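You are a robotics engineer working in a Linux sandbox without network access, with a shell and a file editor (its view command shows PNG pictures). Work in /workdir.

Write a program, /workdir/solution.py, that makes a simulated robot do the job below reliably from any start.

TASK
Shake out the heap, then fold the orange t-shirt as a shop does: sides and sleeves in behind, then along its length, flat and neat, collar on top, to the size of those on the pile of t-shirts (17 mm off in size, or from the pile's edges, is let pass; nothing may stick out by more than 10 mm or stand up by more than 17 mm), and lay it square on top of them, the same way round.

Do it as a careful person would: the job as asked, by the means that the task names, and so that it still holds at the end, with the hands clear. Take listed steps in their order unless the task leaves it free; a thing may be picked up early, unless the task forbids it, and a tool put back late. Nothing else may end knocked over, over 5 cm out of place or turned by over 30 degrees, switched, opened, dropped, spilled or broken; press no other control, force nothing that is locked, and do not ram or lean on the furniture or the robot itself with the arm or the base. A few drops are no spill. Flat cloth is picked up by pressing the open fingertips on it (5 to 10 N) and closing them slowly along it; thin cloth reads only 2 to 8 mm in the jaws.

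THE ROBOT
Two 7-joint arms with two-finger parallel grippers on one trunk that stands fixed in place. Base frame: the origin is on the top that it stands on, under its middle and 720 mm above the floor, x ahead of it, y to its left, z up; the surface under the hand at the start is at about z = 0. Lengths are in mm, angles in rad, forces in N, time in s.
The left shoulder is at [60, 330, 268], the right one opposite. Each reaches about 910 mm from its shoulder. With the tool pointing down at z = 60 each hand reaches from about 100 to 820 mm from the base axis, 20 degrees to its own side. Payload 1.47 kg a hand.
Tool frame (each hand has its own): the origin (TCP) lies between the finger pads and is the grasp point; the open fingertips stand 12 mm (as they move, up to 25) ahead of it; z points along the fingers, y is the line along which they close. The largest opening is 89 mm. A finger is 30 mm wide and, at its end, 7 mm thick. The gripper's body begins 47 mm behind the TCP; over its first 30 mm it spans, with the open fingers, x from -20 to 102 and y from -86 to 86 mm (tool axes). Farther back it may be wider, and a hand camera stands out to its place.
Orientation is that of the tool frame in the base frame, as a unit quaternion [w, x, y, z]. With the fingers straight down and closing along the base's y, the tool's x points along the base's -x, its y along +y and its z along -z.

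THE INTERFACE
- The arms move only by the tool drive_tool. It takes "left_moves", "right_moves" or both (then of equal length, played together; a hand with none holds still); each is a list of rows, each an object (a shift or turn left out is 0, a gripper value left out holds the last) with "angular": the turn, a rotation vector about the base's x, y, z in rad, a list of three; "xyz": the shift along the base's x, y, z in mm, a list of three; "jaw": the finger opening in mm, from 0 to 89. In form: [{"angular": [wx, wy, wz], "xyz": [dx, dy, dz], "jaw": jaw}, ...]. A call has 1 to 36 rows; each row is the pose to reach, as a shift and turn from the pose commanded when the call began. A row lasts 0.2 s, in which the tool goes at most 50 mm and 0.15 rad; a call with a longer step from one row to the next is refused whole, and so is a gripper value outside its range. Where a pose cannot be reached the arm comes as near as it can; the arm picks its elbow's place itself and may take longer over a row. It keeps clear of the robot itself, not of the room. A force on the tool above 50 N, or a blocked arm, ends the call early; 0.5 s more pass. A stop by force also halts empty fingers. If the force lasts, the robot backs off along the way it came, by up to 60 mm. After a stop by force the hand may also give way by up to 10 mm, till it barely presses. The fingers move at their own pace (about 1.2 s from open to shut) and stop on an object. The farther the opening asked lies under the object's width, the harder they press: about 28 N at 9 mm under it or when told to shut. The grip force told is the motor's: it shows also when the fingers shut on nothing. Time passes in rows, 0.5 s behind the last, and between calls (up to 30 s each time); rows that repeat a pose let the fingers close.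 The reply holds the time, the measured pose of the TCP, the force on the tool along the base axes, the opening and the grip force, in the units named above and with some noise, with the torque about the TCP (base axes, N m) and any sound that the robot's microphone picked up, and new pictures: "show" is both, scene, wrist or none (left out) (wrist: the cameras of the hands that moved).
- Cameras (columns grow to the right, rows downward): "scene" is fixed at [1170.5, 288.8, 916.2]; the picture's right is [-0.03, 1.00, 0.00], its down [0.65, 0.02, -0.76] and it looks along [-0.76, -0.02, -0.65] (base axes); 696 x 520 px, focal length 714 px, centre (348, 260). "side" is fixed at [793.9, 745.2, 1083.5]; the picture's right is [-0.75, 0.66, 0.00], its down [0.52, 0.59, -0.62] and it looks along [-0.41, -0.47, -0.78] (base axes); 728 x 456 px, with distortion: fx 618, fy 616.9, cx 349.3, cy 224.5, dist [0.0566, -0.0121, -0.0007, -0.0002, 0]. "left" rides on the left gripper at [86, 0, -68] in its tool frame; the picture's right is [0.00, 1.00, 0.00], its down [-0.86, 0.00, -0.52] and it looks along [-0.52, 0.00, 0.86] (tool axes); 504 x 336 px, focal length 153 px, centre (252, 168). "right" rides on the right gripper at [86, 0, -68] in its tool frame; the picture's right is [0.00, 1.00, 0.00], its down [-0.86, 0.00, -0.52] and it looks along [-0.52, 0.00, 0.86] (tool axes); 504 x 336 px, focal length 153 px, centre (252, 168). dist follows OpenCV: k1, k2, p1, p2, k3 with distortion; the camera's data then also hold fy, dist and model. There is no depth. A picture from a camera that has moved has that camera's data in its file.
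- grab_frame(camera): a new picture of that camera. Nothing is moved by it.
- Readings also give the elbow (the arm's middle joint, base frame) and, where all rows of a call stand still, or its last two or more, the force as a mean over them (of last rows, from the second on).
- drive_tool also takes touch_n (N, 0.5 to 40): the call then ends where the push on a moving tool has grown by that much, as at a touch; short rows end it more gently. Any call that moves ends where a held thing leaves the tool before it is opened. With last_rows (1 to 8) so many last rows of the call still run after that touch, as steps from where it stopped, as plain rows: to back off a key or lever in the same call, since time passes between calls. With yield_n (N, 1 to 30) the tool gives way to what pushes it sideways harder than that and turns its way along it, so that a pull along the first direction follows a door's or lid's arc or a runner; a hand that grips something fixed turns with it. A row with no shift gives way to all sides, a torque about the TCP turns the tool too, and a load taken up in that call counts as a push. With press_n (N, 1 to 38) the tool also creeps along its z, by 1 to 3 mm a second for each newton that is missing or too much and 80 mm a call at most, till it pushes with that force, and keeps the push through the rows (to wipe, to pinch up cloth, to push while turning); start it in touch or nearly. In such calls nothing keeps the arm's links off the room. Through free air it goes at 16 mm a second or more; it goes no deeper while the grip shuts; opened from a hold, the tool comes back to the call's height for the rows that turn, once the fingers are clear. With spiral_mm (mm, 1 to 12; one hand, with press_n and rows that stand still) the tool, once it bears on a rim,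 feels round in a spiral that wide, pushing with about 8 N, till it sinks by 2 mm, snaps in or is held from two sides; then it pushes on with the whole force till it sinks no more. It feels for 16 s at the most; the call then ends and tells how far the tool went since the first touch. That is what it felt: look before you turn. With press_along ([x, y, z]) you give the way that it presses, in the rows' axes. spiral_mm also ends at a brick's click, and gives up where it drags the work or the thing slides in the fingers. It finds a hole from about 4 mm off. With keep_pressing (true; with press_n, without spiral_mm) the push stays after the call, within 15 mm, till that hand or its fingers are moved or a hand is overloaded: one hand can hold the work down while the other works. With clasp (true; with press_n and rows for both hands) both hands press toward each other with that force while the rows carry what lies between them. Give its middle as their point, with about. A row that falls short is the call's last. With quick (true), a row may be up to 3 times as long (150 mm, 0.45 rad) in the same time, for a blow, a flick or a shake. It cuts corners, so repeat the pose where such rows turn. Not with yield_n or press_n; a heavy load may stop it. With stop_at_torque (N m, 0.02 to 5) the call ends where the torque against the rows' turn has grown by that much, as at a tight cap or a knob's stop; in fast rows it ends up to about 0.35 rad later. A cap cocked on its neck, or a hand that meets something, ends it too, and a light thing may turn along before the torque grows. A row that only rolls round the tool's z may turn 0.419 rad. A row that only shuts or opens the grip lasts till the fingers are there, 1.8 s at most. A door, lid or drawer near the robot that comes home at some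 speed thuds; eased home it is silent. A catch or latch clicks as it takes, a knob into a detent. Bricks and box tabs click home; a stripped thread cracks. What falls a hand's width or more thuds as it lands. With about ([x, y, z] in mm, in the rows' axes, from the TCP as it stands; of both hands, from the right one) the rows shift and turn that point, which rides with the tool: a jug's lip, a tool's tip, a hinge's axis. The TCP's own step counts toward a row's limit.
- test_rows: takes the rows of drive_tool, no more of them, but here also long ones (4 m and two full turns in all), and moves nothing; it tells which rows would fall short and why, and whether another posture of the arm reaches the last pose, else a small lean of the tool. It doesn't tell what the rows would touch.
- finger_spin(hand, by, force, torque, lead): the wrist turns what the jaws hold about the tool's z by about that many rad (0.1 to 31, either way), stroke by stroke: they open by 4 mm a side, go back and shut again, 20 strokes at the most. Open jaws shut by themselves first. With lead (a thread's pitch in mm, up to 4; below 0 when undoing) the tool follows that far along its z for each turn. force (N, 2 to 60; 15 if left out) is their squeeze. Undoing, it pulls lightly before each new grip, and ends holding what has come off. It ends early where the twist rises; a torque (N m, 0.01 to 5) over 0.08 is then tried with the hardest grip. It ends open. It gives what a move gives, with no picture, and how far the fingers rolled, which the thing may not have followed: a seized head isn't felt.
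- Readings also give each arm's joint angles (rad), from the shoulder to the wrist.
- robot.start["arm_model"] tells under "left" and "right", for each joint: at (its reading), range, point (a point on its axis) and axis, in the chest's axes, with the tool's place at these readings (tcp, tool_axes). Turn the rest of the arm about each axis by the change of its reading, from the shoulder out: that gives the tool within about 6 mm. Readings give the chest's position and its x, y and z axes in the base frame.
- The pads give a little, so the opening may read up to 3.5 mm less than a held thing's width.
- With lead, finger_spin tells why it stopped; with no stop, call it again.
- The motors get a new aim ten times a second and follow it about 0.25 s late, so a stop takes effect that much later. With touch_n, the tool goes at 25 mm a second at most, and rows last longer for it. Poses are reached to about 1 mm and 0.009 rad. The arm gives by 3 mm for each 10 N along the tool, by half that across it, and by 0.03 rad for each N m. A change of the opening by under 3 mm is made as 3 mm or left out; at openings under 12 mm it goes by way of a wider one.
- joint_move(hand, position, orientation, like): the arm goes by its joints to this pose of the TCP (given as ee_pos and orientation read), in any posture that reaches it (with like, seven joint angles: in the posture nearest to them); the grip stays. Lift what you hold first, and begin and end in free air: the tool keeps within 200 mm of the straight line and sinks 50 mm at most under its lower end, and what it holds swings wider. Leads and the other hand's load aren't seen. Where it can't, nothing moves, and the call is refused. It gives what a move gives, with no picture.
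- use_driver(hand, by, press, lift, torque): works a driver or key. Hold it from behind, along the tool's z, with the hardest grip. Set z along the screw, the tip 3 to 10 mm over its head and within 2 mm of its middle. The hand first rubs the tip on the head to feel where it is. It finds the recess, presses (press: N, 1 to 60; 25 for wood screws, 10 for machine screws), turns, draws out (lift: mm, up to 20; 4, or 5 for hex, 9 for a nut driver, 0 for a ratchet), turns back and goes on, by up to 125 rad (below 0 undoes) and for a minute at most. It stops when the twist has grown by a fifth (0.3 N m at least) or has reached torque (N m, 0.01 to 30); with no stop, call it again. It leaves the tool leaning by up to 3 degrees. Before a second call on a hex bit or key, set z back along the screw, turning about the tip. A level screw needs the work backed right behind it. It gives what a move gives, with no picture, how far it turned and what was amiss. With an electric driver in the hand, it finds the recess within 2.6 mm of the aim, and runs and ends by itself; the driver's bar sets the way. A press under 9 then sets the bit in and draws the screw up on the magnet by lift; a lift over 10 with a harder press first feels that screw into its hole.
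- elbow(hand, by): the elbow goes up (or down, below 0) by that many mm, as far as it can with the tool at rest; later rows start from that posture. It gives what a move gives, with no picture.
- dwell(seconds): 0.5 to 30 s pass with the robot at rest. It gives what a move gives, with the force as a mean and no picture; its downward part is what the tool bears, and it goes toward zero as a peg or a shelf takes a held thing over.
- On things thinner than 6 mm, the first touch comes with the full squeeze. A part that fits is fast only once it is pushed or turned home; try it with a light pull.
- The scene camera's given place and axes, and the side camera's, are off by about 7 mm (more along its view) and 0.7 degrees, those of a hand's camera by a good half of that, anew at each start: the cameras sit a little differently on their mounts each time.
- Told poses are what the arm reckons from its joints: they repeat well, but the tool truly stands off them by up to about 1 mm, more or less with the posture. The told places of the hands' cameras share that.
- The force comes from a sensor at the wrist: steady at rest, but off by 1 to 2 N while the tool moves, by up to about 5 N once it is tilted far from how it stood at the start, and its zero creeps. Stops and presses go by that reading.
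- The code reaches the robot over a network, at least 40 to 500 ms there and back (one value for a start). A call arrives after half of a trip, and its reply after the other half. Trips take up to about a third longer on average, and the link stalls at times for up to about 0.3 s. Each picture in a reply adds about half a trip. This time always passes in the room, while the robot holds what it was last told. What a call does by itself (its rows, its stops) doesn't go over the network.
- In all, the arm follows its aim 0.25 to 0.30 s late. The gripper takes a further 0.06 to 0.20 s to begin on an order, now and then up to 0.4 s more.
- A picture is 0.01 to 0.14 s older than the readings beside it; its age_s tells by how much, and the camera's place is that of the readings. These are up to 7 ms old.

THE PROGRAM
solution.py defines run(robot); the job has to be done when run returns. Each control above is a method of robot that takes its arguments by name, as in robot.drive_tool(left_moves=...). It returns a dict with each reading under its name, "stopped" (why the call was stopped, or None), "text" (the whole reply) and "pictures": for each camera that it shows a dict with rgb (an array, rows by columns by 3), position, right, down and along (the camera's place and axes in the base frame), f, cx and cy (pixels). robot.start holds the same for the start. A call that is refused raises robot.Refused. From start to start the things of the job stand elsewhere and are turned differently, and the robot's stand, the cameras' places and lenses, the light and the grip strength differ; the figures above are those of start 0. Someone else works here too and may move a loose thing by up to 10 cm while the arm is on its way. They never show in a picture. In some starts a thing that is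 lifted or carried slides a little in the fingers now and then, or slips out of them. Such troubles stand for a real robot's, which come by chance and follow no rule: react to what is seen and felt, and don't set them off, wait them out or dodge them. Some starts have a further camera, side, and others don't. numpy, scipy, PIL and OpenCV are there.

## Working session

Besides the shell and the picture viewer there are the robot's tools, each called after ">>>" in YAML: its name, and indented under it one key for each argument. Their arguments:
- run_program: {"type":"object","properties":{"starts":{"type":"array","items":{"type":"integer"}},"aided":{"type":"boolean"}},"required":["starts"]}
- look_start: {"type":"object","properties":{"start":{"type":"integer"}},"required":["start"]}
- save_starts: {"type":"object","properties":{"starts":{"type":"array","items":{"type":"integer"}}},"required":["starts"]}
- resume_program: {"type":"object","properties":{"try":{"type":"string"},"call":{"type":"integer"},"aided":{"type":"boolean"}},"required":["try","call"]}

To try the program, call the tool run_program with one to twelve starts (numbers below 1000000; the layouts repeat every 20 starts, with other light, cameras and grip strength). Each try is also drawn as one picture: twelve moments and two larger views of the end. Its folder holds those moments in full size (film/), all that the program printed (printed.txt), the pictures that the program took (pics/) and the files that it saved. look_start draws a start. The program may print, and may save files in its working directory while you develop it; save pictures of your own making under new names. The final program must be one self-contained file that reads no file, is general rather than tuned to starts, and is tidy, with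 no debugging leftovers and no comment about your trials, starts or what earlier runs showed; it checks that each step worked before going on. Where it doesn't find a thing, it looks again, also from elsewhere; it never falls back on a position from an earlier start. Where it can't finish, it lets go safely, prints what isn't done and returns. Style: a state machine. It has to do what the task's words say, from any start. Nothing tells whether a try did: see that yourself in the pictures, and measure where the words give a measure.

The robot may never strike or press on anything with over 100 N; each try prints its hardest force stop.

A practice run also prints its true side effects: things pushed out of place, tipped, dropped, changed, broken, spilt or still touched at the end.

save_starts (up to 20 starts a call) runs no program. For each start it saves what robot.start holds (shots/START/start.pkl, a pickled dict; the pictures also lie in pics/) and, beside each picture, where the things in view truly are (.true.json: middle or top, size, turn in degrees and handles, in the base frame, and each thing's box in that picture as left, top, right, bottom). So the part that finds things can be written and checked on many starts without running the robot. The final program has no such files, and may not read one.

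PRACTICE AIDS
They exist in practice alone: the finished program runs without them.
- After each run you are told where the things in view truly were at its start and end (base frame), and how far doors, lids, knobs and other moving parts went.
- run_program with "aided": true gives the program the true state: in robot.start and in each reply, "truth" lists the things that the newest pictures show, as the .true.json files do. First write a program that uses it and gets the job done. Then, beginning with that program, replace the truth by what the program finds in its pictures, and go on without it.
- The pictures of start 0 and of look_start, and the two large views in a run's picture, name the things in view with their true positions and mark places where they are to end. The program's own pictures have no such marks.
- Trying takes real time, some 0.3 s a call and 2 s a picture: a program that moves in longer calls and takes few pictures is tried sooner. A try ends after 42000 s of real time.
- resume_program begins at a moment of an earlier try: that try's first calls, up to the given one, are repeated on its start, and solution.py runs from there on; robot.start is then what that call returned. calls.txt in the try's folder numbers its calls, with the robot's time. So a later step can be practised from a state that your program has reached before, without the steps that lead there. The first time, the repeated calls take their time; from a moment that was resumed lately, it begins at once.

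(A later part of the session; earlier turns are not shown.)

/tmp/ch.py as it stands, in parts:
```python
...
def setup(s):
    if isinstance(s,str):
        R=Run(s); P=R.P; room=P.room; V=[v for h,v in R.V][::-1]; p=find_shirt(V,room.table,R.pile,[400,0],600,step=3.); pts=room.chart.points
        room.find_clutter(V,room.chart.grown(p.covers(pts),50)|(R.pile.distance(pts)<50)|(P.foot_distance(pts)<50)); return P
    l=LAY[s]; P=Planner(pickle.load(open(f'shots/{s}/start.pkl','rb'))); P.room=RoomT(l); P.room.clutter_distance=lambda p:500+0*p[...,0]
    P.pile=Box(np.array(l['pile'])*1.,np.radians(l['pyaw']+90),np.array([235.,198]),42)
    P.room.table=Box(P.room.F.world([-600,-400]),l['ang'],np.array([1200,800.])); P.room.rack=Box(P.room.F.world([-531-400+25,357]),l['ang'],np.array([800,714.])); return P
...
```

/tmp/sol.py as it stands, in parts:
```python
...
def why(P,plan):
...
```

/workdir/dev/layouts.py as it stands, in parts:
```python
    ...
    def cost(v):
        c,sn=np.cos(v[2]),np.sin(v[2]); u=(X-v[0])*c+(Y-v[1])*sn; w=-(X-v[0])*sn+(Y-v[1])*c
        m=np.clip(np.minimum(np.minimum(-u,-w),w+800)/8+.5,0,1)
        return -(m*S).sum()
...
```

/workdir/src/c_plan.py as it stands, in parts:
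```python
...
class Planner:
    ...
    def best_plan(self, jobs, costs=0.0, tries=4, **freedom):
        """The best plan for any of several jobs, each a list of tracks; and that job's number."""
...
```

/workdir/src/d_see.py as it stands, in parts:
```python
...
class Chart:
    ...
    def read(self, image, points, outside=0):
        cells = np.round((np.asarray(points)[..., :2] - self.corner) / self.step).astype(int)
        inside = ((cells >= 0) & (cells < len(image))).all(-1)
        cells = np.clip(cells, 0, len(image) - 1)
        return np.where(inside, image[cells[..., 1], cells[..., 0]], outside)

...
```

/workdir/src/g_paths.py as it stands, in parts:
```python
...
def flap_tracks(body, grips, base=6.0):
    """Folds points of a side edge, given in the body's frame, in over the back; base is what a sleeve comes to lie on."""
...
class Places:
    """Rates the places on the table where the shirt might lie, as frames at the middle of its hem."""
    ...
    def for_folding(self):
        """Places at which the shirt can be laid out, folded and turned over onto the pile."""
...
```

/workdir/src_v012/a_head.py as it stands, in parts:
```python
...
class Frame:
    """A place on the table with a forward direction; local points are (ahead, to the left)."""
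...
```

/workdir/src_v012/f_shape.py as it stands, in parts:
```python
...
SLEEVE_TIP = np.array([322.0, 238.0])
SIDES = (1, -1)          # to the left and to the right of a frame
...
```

```bash
cd /workdir; cat > /tmp/sd.py <<'E'
__name__='x'; exec(open('/tmp/ch.py').read())
for s in sys.argv[1:]:
    P=setup(int(s)); pl=Places(P); places,cost=pl.for_folding(); print('==',s); grips=np.array([[40,159],SLEEVE_TIP]); t=time.time()
    for i in np.argsort(cost)[:22]:
        F=Frame(places.origin[i],places.angle[i]); row=''
        for side in SIDES:
            jobs=[flap_tracks(F,np.array([[a,159*side],[c,d*side]])) for a,c,d in((40,325,215),(100,325,215),(40,285,195),(100,355,195))]
            raw=P.best_plan(jobs[:1],tries=0)[0].margin; p,n=P.best_plan(jobs,[0,10,15,20],tries=3); row+=f' | raw {raw:.0f} j{n} {why(P,p)[:48]}'
        print(np.round(F.origin),round(np.degrees(F.angle)),round(cost[i]),row,flush=True)
    print(time.time()-t)
E
(timeout 560 python3 /tmp/sd.py 17 0 > /tmp/o1.txt 2>&1 &  timeout 560 python3 /tmp/sd.py 14 4 > /tmp/o2.txt 2>&1; wait); cat /tmp/o1.txt /tmp/o2.txt | cut -c1-160
```

```text
== 17
[390.  89.] 168 195  | raw -51 j2 2/18 rl l:post 2@4.2 | raw -59 j1 -44/15 rl l:joint -13@3.0 l:self -44@3.0 l:post 
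[489.  37.] 162 212  | raw -7 j0 5/1 rl  | raw -52 j2 -20/96 lr r:room -20@2.0 r:pile -11@6.0 arms 4@0
[375.  89.] 168 240  | raw -63 j2 -10/21 rl r:pile -8@1.0 l:post -10@4.2 | raw -66 j0 -66/1 rl l:joint -20@3.0 l:self -60@4.0 l:post -
[424.  82.] 174 249  | raw -0 j0 6/2 rl  | raw -72 j0 -31/57 lr l:room 3@0.8 r:post -14@6.0 r:miss -20
[471.  40.] 150 301  | raw -27 j2 6/142 lr  | raw -77 j0 -31/5 rl l:room -31@0.0
[429.  22.] 162 343  | raw -14 j0 3/3 rl l:post 3@4.4 | raw -30 j2 6/17 rl 
[134. 155.] 330 346  | raw -11 j1 12/144 rl  | raw -10 j0 9/2 lr 
[471.  25.] 150 354  | raw -28 j2 6/142 lr  | raw -69 j0 -20/6 rl l:room -20@0.0
[390. -16.] 168 362  | raw -17 j0 -2/6 rl l:joint 2@5.2 l:post -2@5.6 arms -1@0.0 | raw -72 j0 -72/85 lr l:pile -34@8.0 r:joint -72@5.8 r:post 
[420.  59.] 168 366  | raw -17 j0 2/5 rl l:post 2@4.4 | raw -27 j2 12/72 lr 
[441. -20.] 150 368  | raw -21 j2 6/16 rl  | raw -39 j0 2/3 rl l:room 2@1.0
[ 366. -215.] 150 380  | raw -7 j0 -7/163 lr l:pile 1@6.0 r:post -7@5.8 r:pile -3@6 | raw -65 j0 -1/2 rl arms -1@8.2
[380. 150.] 180 426  | raw -40 j2 5/23 rl  | raw -117 j2 -58/25 rl l:joint -21@1.0 l:self -58@0.8 l:room 
[207. 177.] 318 439  | raw -5 j1 4/175 rl arms 4@0.0 | raw -6 j0 6/1 lr 
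[366.  85.] 150 446  | raw -64 j3 -43/28 rl r:pile -23@1.0 l:self -43@8.8 l:post - | raw -80 j2 -43/19 rl l:joint 3@3.4 l:room -43@0.2
[379.  98.] 186 482  | raw -34 j0 -2/63 rl l:post -2@5.6 | raw -42 j3 -89/21 lr l:room -8@2.0 r:post -59@5.8 arms -89@
[516.  -5.] 150 486  | raw -27 j3 12/24 rl  | raw -118 j2 13/140 lr 
[167. 194.] 288 489  | raw -88 j0 -80/2 lr r:pile -80@6.0 arms -8@7.0 | raw -105 j0 -76/6 lr l:post -4@2.0 r:post -7@3.0 r:pile -76@
[501. -65.] 150 496  | raw -20 j3 11/21 rl  | raw -54 j3 11/22 rl 
[369. 188.] 198 504  | raw -112 j3 -21/25 lr l:room -3@8.2 r:joint 4@4.0 r:post -21 | raw -41 j3 -14/107 rl l:post -14@8.2 l:room -7@0.0
[174. 260.] 282 505  | raw -108 j2 -69/21 lr r:pile -69@8.0 | raw -63 j2 -11/20 lr r:post -11@2.0 r:pile -10@5.9 arms 1@5
[351.  85.] 150 539  | raw -86 j1 -51/19 rl r:pile -51@1.0 l:joint -5@3.6 l:self - | raw -78 j2 -35/20 rl l:joint 3@3.2 l:self -4@5.1 l:room -35
133.59300661087036
== 0
[243. 189.] 264 135  | raw -18 j0 -12/2 lr l:room -12@9.0 | raw -85 j2 -48/22 lr l:room -48@0.0 r:post -21@3.0 arms -8@
[220. 160.] 270 146  | raw -47 j0 9/4 lr  | raw -79 j2 -19/22 lr l:post -0@1.0 l:room -4@0.0 r:post -19
[289. 268.] 234 180  | raw -31 j2 4/17 lr arms 3@8.2 | raw -42 j0 -21/8 lr l:self -16@0.0 r:post -21@1.0 arms -10@
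[337. 268.] 228 183  | raw -2 j0 6/3 lr  | raw -33 j0 -29/4 lr r:post -29@1.0 arms -1@0.0
[307. 253.] 228 185  | raw -21 j2 5/16 lr  | raw -48 j2 -23/18 lr l:self 1@0.0 r:post -23@1.0 arms -12@0
[114. 125.] 282 185  | raw -53 j0 8/4 lr  | raw -54 j0 -42/3 lr l:post -38@0.6 l:table 3@6.0 l:room -42
[204. 110.] 282 185  | raw -47 j0 -8/4 lr l:pile -8@4.2 | raw -43 j1 -30/11 lr l:post -30@1.0 l:room -12@0.0 r:self -
[182. 144.] 276 211  | raw -40 j0 9/2 lr  | raw -58 j0 -26/4 lr l:post -26@2.0 l:room -17@0.0 r:post -1
[585. 256.] 192 233  | raw -31 j0 13/1 lr  | raw -38 j0 -12/1 lr r:joint -9@2.0 arms -12@1.0
[319. 328.] 234 243  | raw -24 j0 6/1 lr  | raw -41 j0 -31/5 lr l:self -4@0.0 l:room 0@1.0 r:post -31@1
[166.  28.] 306 243  | raw -82 j0 -50/4 lr r:pile -50@2.0 | raw -11 j0 14/1 lr 
[189. 125.] 282 261  | raw -17 j0 6/2 lr  | raw -41 j0 -27/3 lr l:post -27@2.0 l:room -25@0.0 r:self -3
[323. 282.] 222 274  | raw -46 j0 3/3 lr arms 3@8.2 | raw -55 j1 -47/17 lr l:self -9@0.0 r:post -41@0.4 arms -47@
[375. 236.] 240 285  | raw -19 j0 -19/1 lr l:room 4@9.0 l:pile 3@3.0 r:post -2@8.0 | raw -21 j2 12/17 lr 
[227. 104.] 288 290  | raw -40 j0 -3/3 lr l:pile -3@4.2 | raw -38 j0 -10/7 lr l:post -10@1.0 l:room 4@0.0 r:self -9@0
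[334. 343.] 234 298  | raw -36 j0 6/2 lr  | raw -60 j3 -23/23 lr l:self -4@0.0 r:post -23@1.0 arms -14@
[575. -45.] 180 313  | raw -51 j2 5/25 lr  | raw -45 j2 -9/27 rl r:pile -9@4.2
[427. 253.] 228 317  | raw -87 j0 -58/2 lr l:pile 3@3.0 r:pile -58@2.0 r:miss 3@3. | raw -21 j0 -5/2 lr arms -5@0.0
[570. 286.] 192 322  | raw -47 j1 5/12 lr  | raw -71 j2 -34/16 lr r:joint -9@2.0 r:room -6@2.0 arms -34@
[398. 297.] 222 325  | raw -86 j3 6/22 lr  | raw -100 j3 -29/27 lr r:post -13@0.0 arms -29@0.0
[526. 269.] 204 327  | raw -63 j0 4/3 lr r:pile 4@2.0 | raw -52 j2 11/16 lr 
[443. 264.] 216 343  | raw -99 j2 6/19 lr  | raw -99 j2 -29/21 lr arms -29@0.8
139.24479365348816
== 14
[390.  89.] 168 188  | raw -51 j2 3/18 rl l:post 3@4.2 | raw -59 j0 -45/6 rl l:joint -13@3.0 l:self -45@3.0 l:post 3
[480.  44.] 168 204  | raw 3 j0 6/2 rl  | raw 10 j0 10/85 lr 
[439.  67.] 174 215  | raw 3 j0 6/2 rl  | raw -54 j0 -37/56 lr r:post -3@6.0 r:miss -30@8.4 arms -37@
[375.  89.] 168 227  | raw -63 j2 -9/19 rl l:post -9@0.8 l:pile -7@3.5 | raw -66 j0 -66/1 rl l:joint -20@3.0 l:self -60@4.0 l:post -
[444.  37.] 162 237  | raw -7 j0 6/3 rl  | raw -45 j0 -8/3 rl l:room -8@0.6
[489.  -8.] 162 269  | raw 3 j0 13/1 rl  | raw -3 j2 13/96 lr 
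[189. 275.] 282 289  | raw -98 j2 -4/20 lr l:room 4@3.4 r:pile -12@7.0 | raw -47 j0 -2/2 lr r:post -2@2.0
[424.  22.] 174 290  | raw -45 j0 -1/3 rl r:pile -1@1.0 | raw -45 j0 -2/59 lr r:post -5@8.0 r:miss -121@8.2 arms -2@0
[405.  59.] 168 300  | raw -31 j0 -10/7 rl l:post -10@4.3 | raw -40 j1 -26/11 rl l:joint 3@3.0 l:self -25@0.0 l:post -2
[518. -99.] 144 303  | raw -34 j2 -43/17 rl l:pile -43@2.0 | raw -32 j0 6/1 rl 
[471.  25.] 150 326  | raw -28 j3 -2/26 rl l:post -2@0.8 | raw -68 j0 -21/5 rl l:room -21@0.0
[410.  -0.] 180 333  | raw -57 j0 -53/32 rl r:pile -17@4.2 l:post 2@4.0 l:pile -53 | raw -35 j2 7/22 lr 
[375. 136.] 192 344  | raw -27 j3 -35/23 lr r:post -35@5.6 r:pile 1@2.0 arms -3@8. | raw -28 j0 -22/89 rl l:self -22@0.0 l:post -12@6.0 l:room -
[379.  98.] 186 353  | raw -34 j2 6/48 rl  | raw -42 j3 -72/22 lr l:room -7@2.0 r:post -62@5.8 arms -72@
[369.  53.] 198 407  | raw -64 j0 -52/114 rl r:pile 3@3.0 l:joint 3@5.8 l:post -37 | raw -31 j2 10/19 lr 
[367. 313.] 228 408  | raw -55 j1 6/12 lr  | raw -120 j1 -67/19 lr l:room -67@3.0 r:post -13@1.0 arms -54
[471.  10.] 150 411  | raw -27 j2 2/19 rl r:pile 4@0.8 l:room 2@8.2 | raw -60 j3 -10/24 rl l:room -10@0.0
[380. 165.] 180 424  | raw -40 j2 14/22 rl  | raw -116 j2 -63/28 rl l:joint -22@1.0 l:self -59@0.8 l:room 
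[304. 313.] 234 428  | raw -77 j2 6/18 lr  | raw -115 j1 -50/17 lr l:joint -6@1.0 l:self -36@0.8 l:room -
[366.  85.] 150 430  | raw -64 j3 -44/25 rl l:self -44@8.8 l:post -4@2.0 | raw -79 j2 -42/19 rl l:joint 3@3.4 l:room -42@0.2
[375.  76.] 192 433  | raw -90 j3 -56/24 lr l:pile -56@2.0 r:joint -6@3.0 r:post - | raw -68 j2 -23/74 rl l:joint -23@3.0 l:self -18@3.0 l:post 
[220. 235.] 270 439  | raw -74 j0 -62/3 lr r:post -8@8.0 r:pile -62@6.0 | raw -137 j2 -81/23 lr l:self 1@0.0 l:post 1@2.0 r:post -25@1
128.07172226905823
== 4
[471.  40.] 150 113  | raw -27 j2 6/142 lr  | raw -28 j0 -19/2 rl l:room -19@1.0
[489.  52.] 162 116  | raw 3 j0 5/1 rl  | raw -214 j2 0/18 rl l:pile 0@8.0
[439. 127.] 174 145  | raw 2 j0 7/2 rl  | raw -33 j0 -18/3 rl l:self -18@4.1 l:room -11@0.4
[424. 112.] 174 210  | raw -8 j0 6/3 rl  | raw -34 j2 4/16 rl 
[425. 165.] 180 219  | raw 3 j0 4/28 rl  | raw -53 j2 -13/23 lr l:room -1@1.0 r:pile 4@6.0 arms -13@0.
[465.  74.] 168 229  | raw -6 j0 4/1 rl  | raw -11 j1 3/12 rl l:room 4@0.6 l:pile 3@6.0
[471.  25.] 150 233  | raw -29 j2 6/142 lr  | raw -20 j0 5/2 rl l:miss -8@8.2
[501.  70.] 150 244  | raw -14 j2 5/142 lr  | raw -183 j1 3/14 rl arms 3@2.0
[496.  16.] 156 279  | raw 3 j0 5/1 rl  | raw -21 j2 -0/121 lr r:pile -0@8.0
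[451.  61.] 156 281  | raw -27 j2 6/16 rl  | raw -23 j0 9/3 rl l:miss -1@8.2
[ 86. 188.] 342 286  | raw -47 j2 12/101 rl  | raw -26 j0 1/2 lr l:post 1@0.8
[531.  40.] 150 314  | raw -9 j0 -9/1 rl l:room 0@8.0 l:pile 3@1.0 l:miss -9@6.0 | raw -479 j2 14/16 rl 
[149. 215.] 330 317  | raw -13 j2 0/18 lr r:pile 0@8.0 | raw 1 j0 13/2 lr 
[109. 179.] 336 325  | raw -20 j3 14/130 rl  | raw -22 j0 6/2 lr 
[444. 142.] 162 327  | raw -34 j2 6/17 rl  | raw -414 j3 -30/25 rl l:joint -4@1.0 l:self -23@5.2 l:room -
[426. 115.] 150 369  | raw -73 j1 -24/20 rl r:pile -24@1.0 l:self 0@9.0 l:post -10 | raw -241 j0 -72/2 rl l:self -39@9.0 l:room -72@0.4
[296. 335.] 258 442  | raw -106 j2 -3/17 lr r:pile -3@5.8 | raw -66 j2 -34/21 lr l:joint -3@1.0 l:self -26@0.8 l:room -
[516.  -5.] 150 451  | raw -27 j3 12/21 rl  | raw -116 j2 8/18 rl 
[375. -76.] 168 457  | raw -68 j0 -36/10 rl r:pile -9@8.0 l:post -29@1.0 l:pile 3@ | raw -57 j2 -21/76 lr l:pile -21@6.0
[375.  91.] 192 468  | raw -62 j0 -42/90 rl r:pile -8@4.2 l:post -14@5.6 l:pile -4 | raw -35 j3 -46/25 lr l:pile -10@8.0 r:post -46@8.2 arms -42
[375. 241.] 192 470  | raw -12 j2 5/73 rl  | raw -108 j3 -93/21 lr l:room -18@2.0 r:post -18@8.0 arms -93
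[375. 226.] 192 490  | raw -13 j1 6/85 rl  | raw -117 j0 -53/92 rl r:table 1@6.0 r:room -8@2.0 l:joint -4
118.93200159072876
```

```bash
cd /workdir; ls -la src dev; wc -l src/*; cat src/a_* src/b_*
```

```text
dev:
total 316
drwxr-xr-x  3 agent agent  4096 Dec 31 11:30 .
drwxr-xr-x 13 agent agent  4096 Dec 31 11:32 ..
-rwxr-xr-x  1 agent agent   180 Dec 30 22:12 build.sh
-rw-r--r--  1 agent agent   780 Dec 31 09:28 calls.py
-rw-r--r--  1 agent agent  2336 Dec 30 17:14 caps.py
-rw-r--r--  1 agent agent   118 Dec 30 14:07 e0.py
-rw-r--r--  1 agent agent   525 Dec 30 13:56 e1.py
-rw-r--r--  1 agent agent  3789 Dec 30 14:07 e2.py
-rw-r--r--  1 agent agent  3124 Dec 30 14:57 e3.py
-rw-r--r--  1 agent agent   207 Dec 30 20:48 ed.py
-rw-r--r--  1 agent agent  1510 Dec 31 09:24 ends.py
-rw-r--r--  1 agent agent   308 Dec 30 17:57 env.py
-rw-r--r--  1 agent agent  1077 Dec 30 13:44 geo.py
-rw-r--r--  1 agent agent    88 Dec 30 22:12 head.py
-rw-r--r--  1 agent agent 32840 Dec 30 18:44 heap_heap.npy
-rw-r--r--  1 agent agent   809 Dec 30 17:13 kin.py
-rw-r--r--  1 agent agent  5401 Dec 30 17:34 layouts.json
-rw-r--r--  1 agent agent  1964 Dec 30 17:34 layouts.py
-rw-r--r--  1 agent agent  4573 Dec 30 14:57 lib0.py
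-rw-r--r--  1 agent agent  1146 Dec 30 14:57 logwrap.py
-rw-r--r--  1 agent agent 17710 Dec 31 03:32 mock.py
-rw-r--r--  1 agent agent   907 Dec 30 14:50 mont.py
-rw-r--r--  1 agent agent  1643 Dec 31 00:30 plot.py
-rw-r--r--  1 agent agent   713 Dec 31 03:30 pt.py
-rw-r--r--  1 agent agent  1424 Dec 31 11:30 replay.py
-rw-r--r--  1 agent agent   411 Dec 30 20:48 says.py
-rw-r--r--  1 agent agent   966 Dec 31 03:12 seq.py
-rw-r--r--  1 agent agent  1443 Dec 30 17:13 showlog.py
-rw-r--r--  1 agent agent 82096 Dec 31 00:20 sol007.py
drwxr-xr-x  2 agent agent  4096 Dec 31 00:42 src007
-rw-r--r--  1 agent agent  1842 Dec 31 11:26 stereo.py
-rw-r--r--  1 agent agent  2089 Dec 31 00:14 strip.py
-rw-r--r--  1 agent agent  3553 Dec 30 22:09 study.py
-rw-r--r--  1 agent agent  1782 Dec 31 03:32 trace.py
-rw-r--r--  1 agent agent   716 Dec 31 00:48 whyhook.py
-rw-r--r--  1 agent agent   739 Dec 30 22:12 x1.py
-rw-r--r--  1 agent agent 10621 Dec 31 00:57 x2.py
-rw-r--r--  1 agent agent  8881 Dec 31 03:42 x3.py
-rw-r--r--  1 agent agent  6424 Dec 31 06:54 x4.py
-rw-r--r--  1 agent agent   955 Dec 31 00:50 xlib.py

src:
total 112
drwxr-xr-x  2 agent agent  4096 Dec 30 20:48 .
drwxr-xr-x 13 agent agent  4096 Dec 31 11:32 ..
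-rw-r--r--  1 agent agent  2436 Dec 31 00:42 a_head.py
-rw-r--r--  1 agent agent  7733 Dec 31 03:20 b_arm.py
-rw-r--r--  1 agent agent 17058 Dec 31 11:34 c_plan.py
-rw-r--r--  1 agent agent 17372 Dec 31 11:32 d_see.py
-rw-r--r--  1 agent agent 11311 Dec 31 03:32 e_move.py
-rw-r--r--  1 agent agent  8194 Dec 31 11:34 f_shape.py
-rw-r--r--  1 agent agent 14036 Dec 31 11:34 g_paths.py
-rw-r--r--  1 agent agent 12017 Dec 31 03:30 h_job.py
   92 src/a_head.py
  135 src/b_arm.py
  304 src/c_plan.py
  338 src/d_see.py
  214 src/e_move.py
  157 src/f_shape.py
  232 src/g_paths.py
  263 src/h_job.py
 1735 total
"""Shakes out the orange t-shirt, folds it as a shop does and lays it on the pile.

Lengths are in mm, angles in rad, forces in N, all in the robot's base frame.
"""
import itertools
from dataclasses import dataclass, replace

import cv2
import numpy as np
from scipy import ndimage
from scipy.optimize import least_squares
from scipy.spatial.transform import Rotation

HANDS = ("left", "right")
UP = np.array([0.0, 0.0, 1.0])


class Setback(Exception):
    """A step did not work out; the state machine looks again and carries on from what it sees."""


# ---------------------------------------------------------------- plane geometry

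def unit(v):
    v = np.asarray(v, float)
    return v / np.maximum(np.linalg.norm(v, axis=-1, keepdims=True), 1e-9)


def heading(v):
    v = np.asarray(v, float)
    return np.arctan2(v[..., 1], v[..., 0])


def direction(angle):
    return np.stack([np.cos(angle), np.sin(angle)], -1)


def left_of(v):
    v = np.asarray(v, float)
    return np.stack([-v[..., 1], v[..., 0]], -1)


def wrap(angle, period=2 * np.pi):
    return (angle + period / 2) % period - period / 2


def length(v):
    return np.linalg.norm(v, axis=-1)


def at_height(xy, z):
    xy = np.asarray(xy, float)[..., :2]
    return np.concatenate([xy, np.broadcast_to(z, xy.shape[:-1])[..., None]], -1)


@dataclass
class Frame:
    """A place on the table with a forward direction; local points are (ahead, to the left)."""
    origin: np.ndarray
    angle: float

    @property
    def ahead(self):
        return direction(self.angle)

    @property
    def left(self):
        return left_of(self.ahead)

    def world(self, local):
        local = np.asarray(local, float)
        return self.origin + local[..., :1] * self.ahead + local[..., 1:2] * self.left

    def local(self, points):
        offset = np.asarray(points, float)[..., :2] - self.origin
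        return np.stack([offset @ self.ahead, offset @ self.left], -1)


@dataclass
class Box(Frame):
    """A rectangle about its origin, up to a height."""
    size: np.ndarray = None
    top: float = 0.0

    def distance(self, points):
        """Signed distance in the plane from the outline, below 0 inside."""
        over = np.abs(self.local(points)) - self.size / 2
        return length(np.maximum(over, 0)) + np.minimum(over.max(-1), 0)

    def corners(self):
        return self.world(np.array([[1, 1], [1, -1], [-1, -1], [-1, 1]]) * self.size / 2)


# ---------------------------------------------------------------- the arms' shape and reach

# (link, from, to, radius) with all joints at zero; from the shoulder, y toward the robot's middle
LINK_CAPSULES = [
    (0, (0, 0, -225), (0, 0, -110), 72), (1, (0, 0, -60), (0, 0, -60), 62), (1, (0, -12, 0), (0, 30, 0), 62),
    (2, (0, 76, 0), (0, 70, 95), 60), (2, (0, 30, 130), (0, 0, 190), 60),
    (3, (10, 0, 245), (52, 0, 293), 45),
    (4, (52, -62, 293), (-15, -55, 365), 40), (4, (-25, -15, 410), (-25, 0, 460), 42),
    (5, (-25, -20, 500), (-25, -58, 545), 38), (5, (-25, -68, 590), (-25, -66, 635), 38),
    (6, (-25, 0, 635), (-60, 0, 630), 44), (6, (-101, 0, 622), (-101, 0, 735), 45)]
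# (centre in the tool frame, radius), with the fingers half open
HAND_BALLS = [((0, 22, -85), 42), ((0, -22, -85), 42), ((-26, 0, -92), 28), ((48, 0, -100), 26), ((81, 0, -76), 26),
              ((0, 46, -45), 24), ((0, -46, -45), 24), ((0, 16, 6), 17), ((0, -16, 6), 17)]
POST_BALLS = ([((0, 0, 15), 46)] + [((x, 0, 60), 38) for x in (18, -30, -85)]
              + [((-48, 0, z), 26) for z in range(100, 900, 40)])
JOINT_MM = 200.0     # what a radian of room at a joint's limit counts as, in mm of clearance


def rotation_vectors(matrices):
    return Rotation.from_matrix(matrices.reshape(-1, 3, 3)).as_rotvec().reshape(matrices.shape[:-1])


def rotation_matrices(vectors):
    return Rotation.from_rotvec(vectors.reshape(-1, 3)).as_matrix().reshape(vectors.shape + (3,))


def ball_gap(centres, radii, others, other_radii):
    """The smallest gap between two sets of balls; leading axes are broadcast."""
    a, b = centres.astype(np.float32), others.astype(np.float32)
    a = np.concatenate([-2 * a, np.einsum("...i,...i", a, a)[..., None] + 1, np.ones_like(a[..., :1])], -1)
    b = np.concatenate([b, np.ones_like(b[..., :1]), np.einsum("...i,...i", b, b)[..., None]], -1)
    gaps = np.sqrt(a @ np.ascontiguousarray(np.swapaxes(b, -1, -2)))
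    gaps -= (radii[:, None] + other_radii).astype(np.float32)
    return gaps.reshape(gaps.shape[:-2] + (-1,)).min(-1).astype(float)


class Arm:
    """Kinematics of one arm for many postures at once."""

    def __init__(self, start, hand):
        model, chest = start["arm_model"][hand], np.array(start["chest position"], float)
        axes = np.array(start["chest axes"], float)
        self.limits = np.array(model["range"], float)
        self._set(np.array(model["point"]) @ axes + chest, np.array(model["axis"]) @ axes,
                  np.array(model["tcp"]) @ axes + chest, (np.array(model["tool_axes"]) @ axes).T)
        turns, shifts = self._links(-np.array([model["at"]], float))
        self._set(*(part[0] for part in self._geometry(turns, shifts)))
        self.shoulder = self.points[0]
        inward = np.array([1, -np.sign(self.shoulder[1]), 1])
        balls = []
        for link, a, b, radius in LINK_CAPSULES:
            count = int(np.ceil(length(np.subtract(b, a)) / (1.3 * radius))) + 1
            balls += [(link, self.shoulder + p * inward, radius) for p in np.linspace(a, b, count)]
        balls += [(7, self.tcp + self.tool @ centre, radius) for centre, radius in HAND_BALLS]
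        self.ball_link, self.ball_centre, self.radii = (np.array(part) for part in zip(*balls))
        self.is_finger = np.arange(len(balls)) >= len(balls) - 2

    def _set(self, points, axes, tcp, tool):
        self.points, self.axes, self.tcp = points, unit(axes), tcp
        self.tool = Rotation.from_matrix(tool).as_matrix()
        self.cross = np.cross(np.eye(3)[None], self.axes[:, None])

    def _links(self, q):
        turns, shifts = np.empty((len(q), 8, 3, 3)), np.zeros((len(q), 8, 3))
        turns[:, 0] = np.eye(3)
        own = (np.eye(3) + np.sin(q)[..., None, None] * self.cross
               + (1 - np.cos(q))[..., None, None] * (self.cross @ self.cross))
        for i in range(7):
            turns[:, i + 1] = turns[:, i] @ own[:, i]
            shifts[:, i + 1] = shifts[:, i] + (turns[:, i] - turns[:, i + 1]) @ self.points[i]
        return turns, shifts

    def _geometry(self, turns, shifts):
        points = np.einsum("nkij,kj->nki", turns[:, :7], self.points) + shifts[:, :7]
        axes = np.einsum("nkij,kj->nki", turns[:, :7], self.axes)
        return points, axes, turns[:, 7] @ self.tcp + shifts[:, 7], turns[:, 7] @ self.tool

    def pose(self, q):
        return self._geometry(*self._links(q))[2:]

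    def balls(self, q):
        turns, shifts = self._links(q.reshape(-1, 7))
        centres = np.concatenate([self.ball_centre[self.ball_link == link] @ np.swapaxes(turns[:, link], 1, 2)
                                  + shifts[:, link, None] for link in range(8)], 1)
        return centres.reshape(q.shape[:-1] + centres.shape[1:])

    def step(self, q, position, turn, rounds=3):
        """The postures that the controller reaches from q, and by how many mm they miss."""
        for i in range(rounds + 1):
            points, axes, tcp, tool = self._geometry(*self._links(q))
            miss = turn @ np.swapaxes(tool, 1, 2)
            error = np.concatenate([(position - tcp) / 1000, np.stack(
                [miss[:, 2, 1] - miss[:, 1, 2], miss[:, 0, 2] - miss[:, 2, 0], miss[:, 1, 0] - miss[:, 0, 1]], 1) / 2], 1)
            if i == rounds:
                return q, 1000 * length(error[:, :3]) + 150 * length(error[:, 3:])
            jacobian = np.concatenate([np.cross(axes, tcp[:, None] - points) / 1000, axes], 2)
            gram = np.swapaxes(jacobian, 1, 2) @ jacobian + 1e-4 * np.eye(6)
            change = (jacobian @ np.linalg.solve(gram, error[..., None]))[..., 0]
            q = q + change * np.minimum(1, 0.6 / np.maximum(np.abs(change).max(1, keepdims=True), 1e-9))

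    def posture(self, position, turn):
        """Elbow-up postures with the arm in one upright plane, and by how many mm they miss."""
        upper, fore, hand = np.diff([self.points[1], self.points[3], self.points[5], self.tcp], axis=0)[:, ::2]
        wrist = position - turn[:, :, 2] * hand[1] - self.shoulder
        azimuth = heading(wrist)
        lean = np.arctan2((turn[:, :2, 2] * direction(azimuth)).sum(1), -turn[:, 2, 2])
        out, up = length(wrist[:, :2]) + hand[0] * np.cos(lean), wrist[:, 2] + hand[0] * np.sin(lean)
        a, b = length(upper), length(fore)
        bend = np.arccos(np.clip((out ** 2 + up ** 2 - a * a - b * b) / (2 * a * b), -0.95, 0.99))
        q = np.zeros((len(position), 7))
        q[:, 0] = azimuth * self.axes[0, 2]
        q[:, 1] = np.arctan2(out, up) - np.arctan2(b * np.sin(bend), a + b * np.cos(bend)) - np.arctan2(*upper)
        q[:, 3] = bend + np.arctan2(*upper) - np.arctan2(*fore)
        q[:, 5] = np.pi - lean - q[:, 1] - q[:, 3]
        roll = np.swapaxes(self.pose(q)[1], 1, 2) @ turn
        q[:, 6] = heading(roll[:, :2, 0]) * (self.axes[6] @ self.tool[:, 2])
        return self.step(q, position, turn, 4)

    def follow(self, positions, turns):
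        """The postures along paths (paths by steps by ...), and by how many mm they miss."""
        reached = [self.posture(positions[:, 0], turns[:, 0])]
        for i in range(1, positions.shape[1]):
            reached.append(self.step(reached[-1][0], positions[:, i], turns[:, i]))
        return (np.stack(part, 1) for part in zip(*reached))

    def joint_room(self, q):
        """Room to the joints' limits and to the stretched elbow, in mm of clearance."""
        room = np.minimum(q - self.limits[:, 0], self.limits[:, 1] - q).min(-1)
        return JOINT_MM * np.minimum(room, q[..., 3] - 0.6)

    def self_gap(self, balls):
        near, far = self.ball_link <= 2, self.ball_link >= 6
        return ball_gap(balls[..., near, :], self.radii[near], balls[..., far, :], self.radii[far])
```

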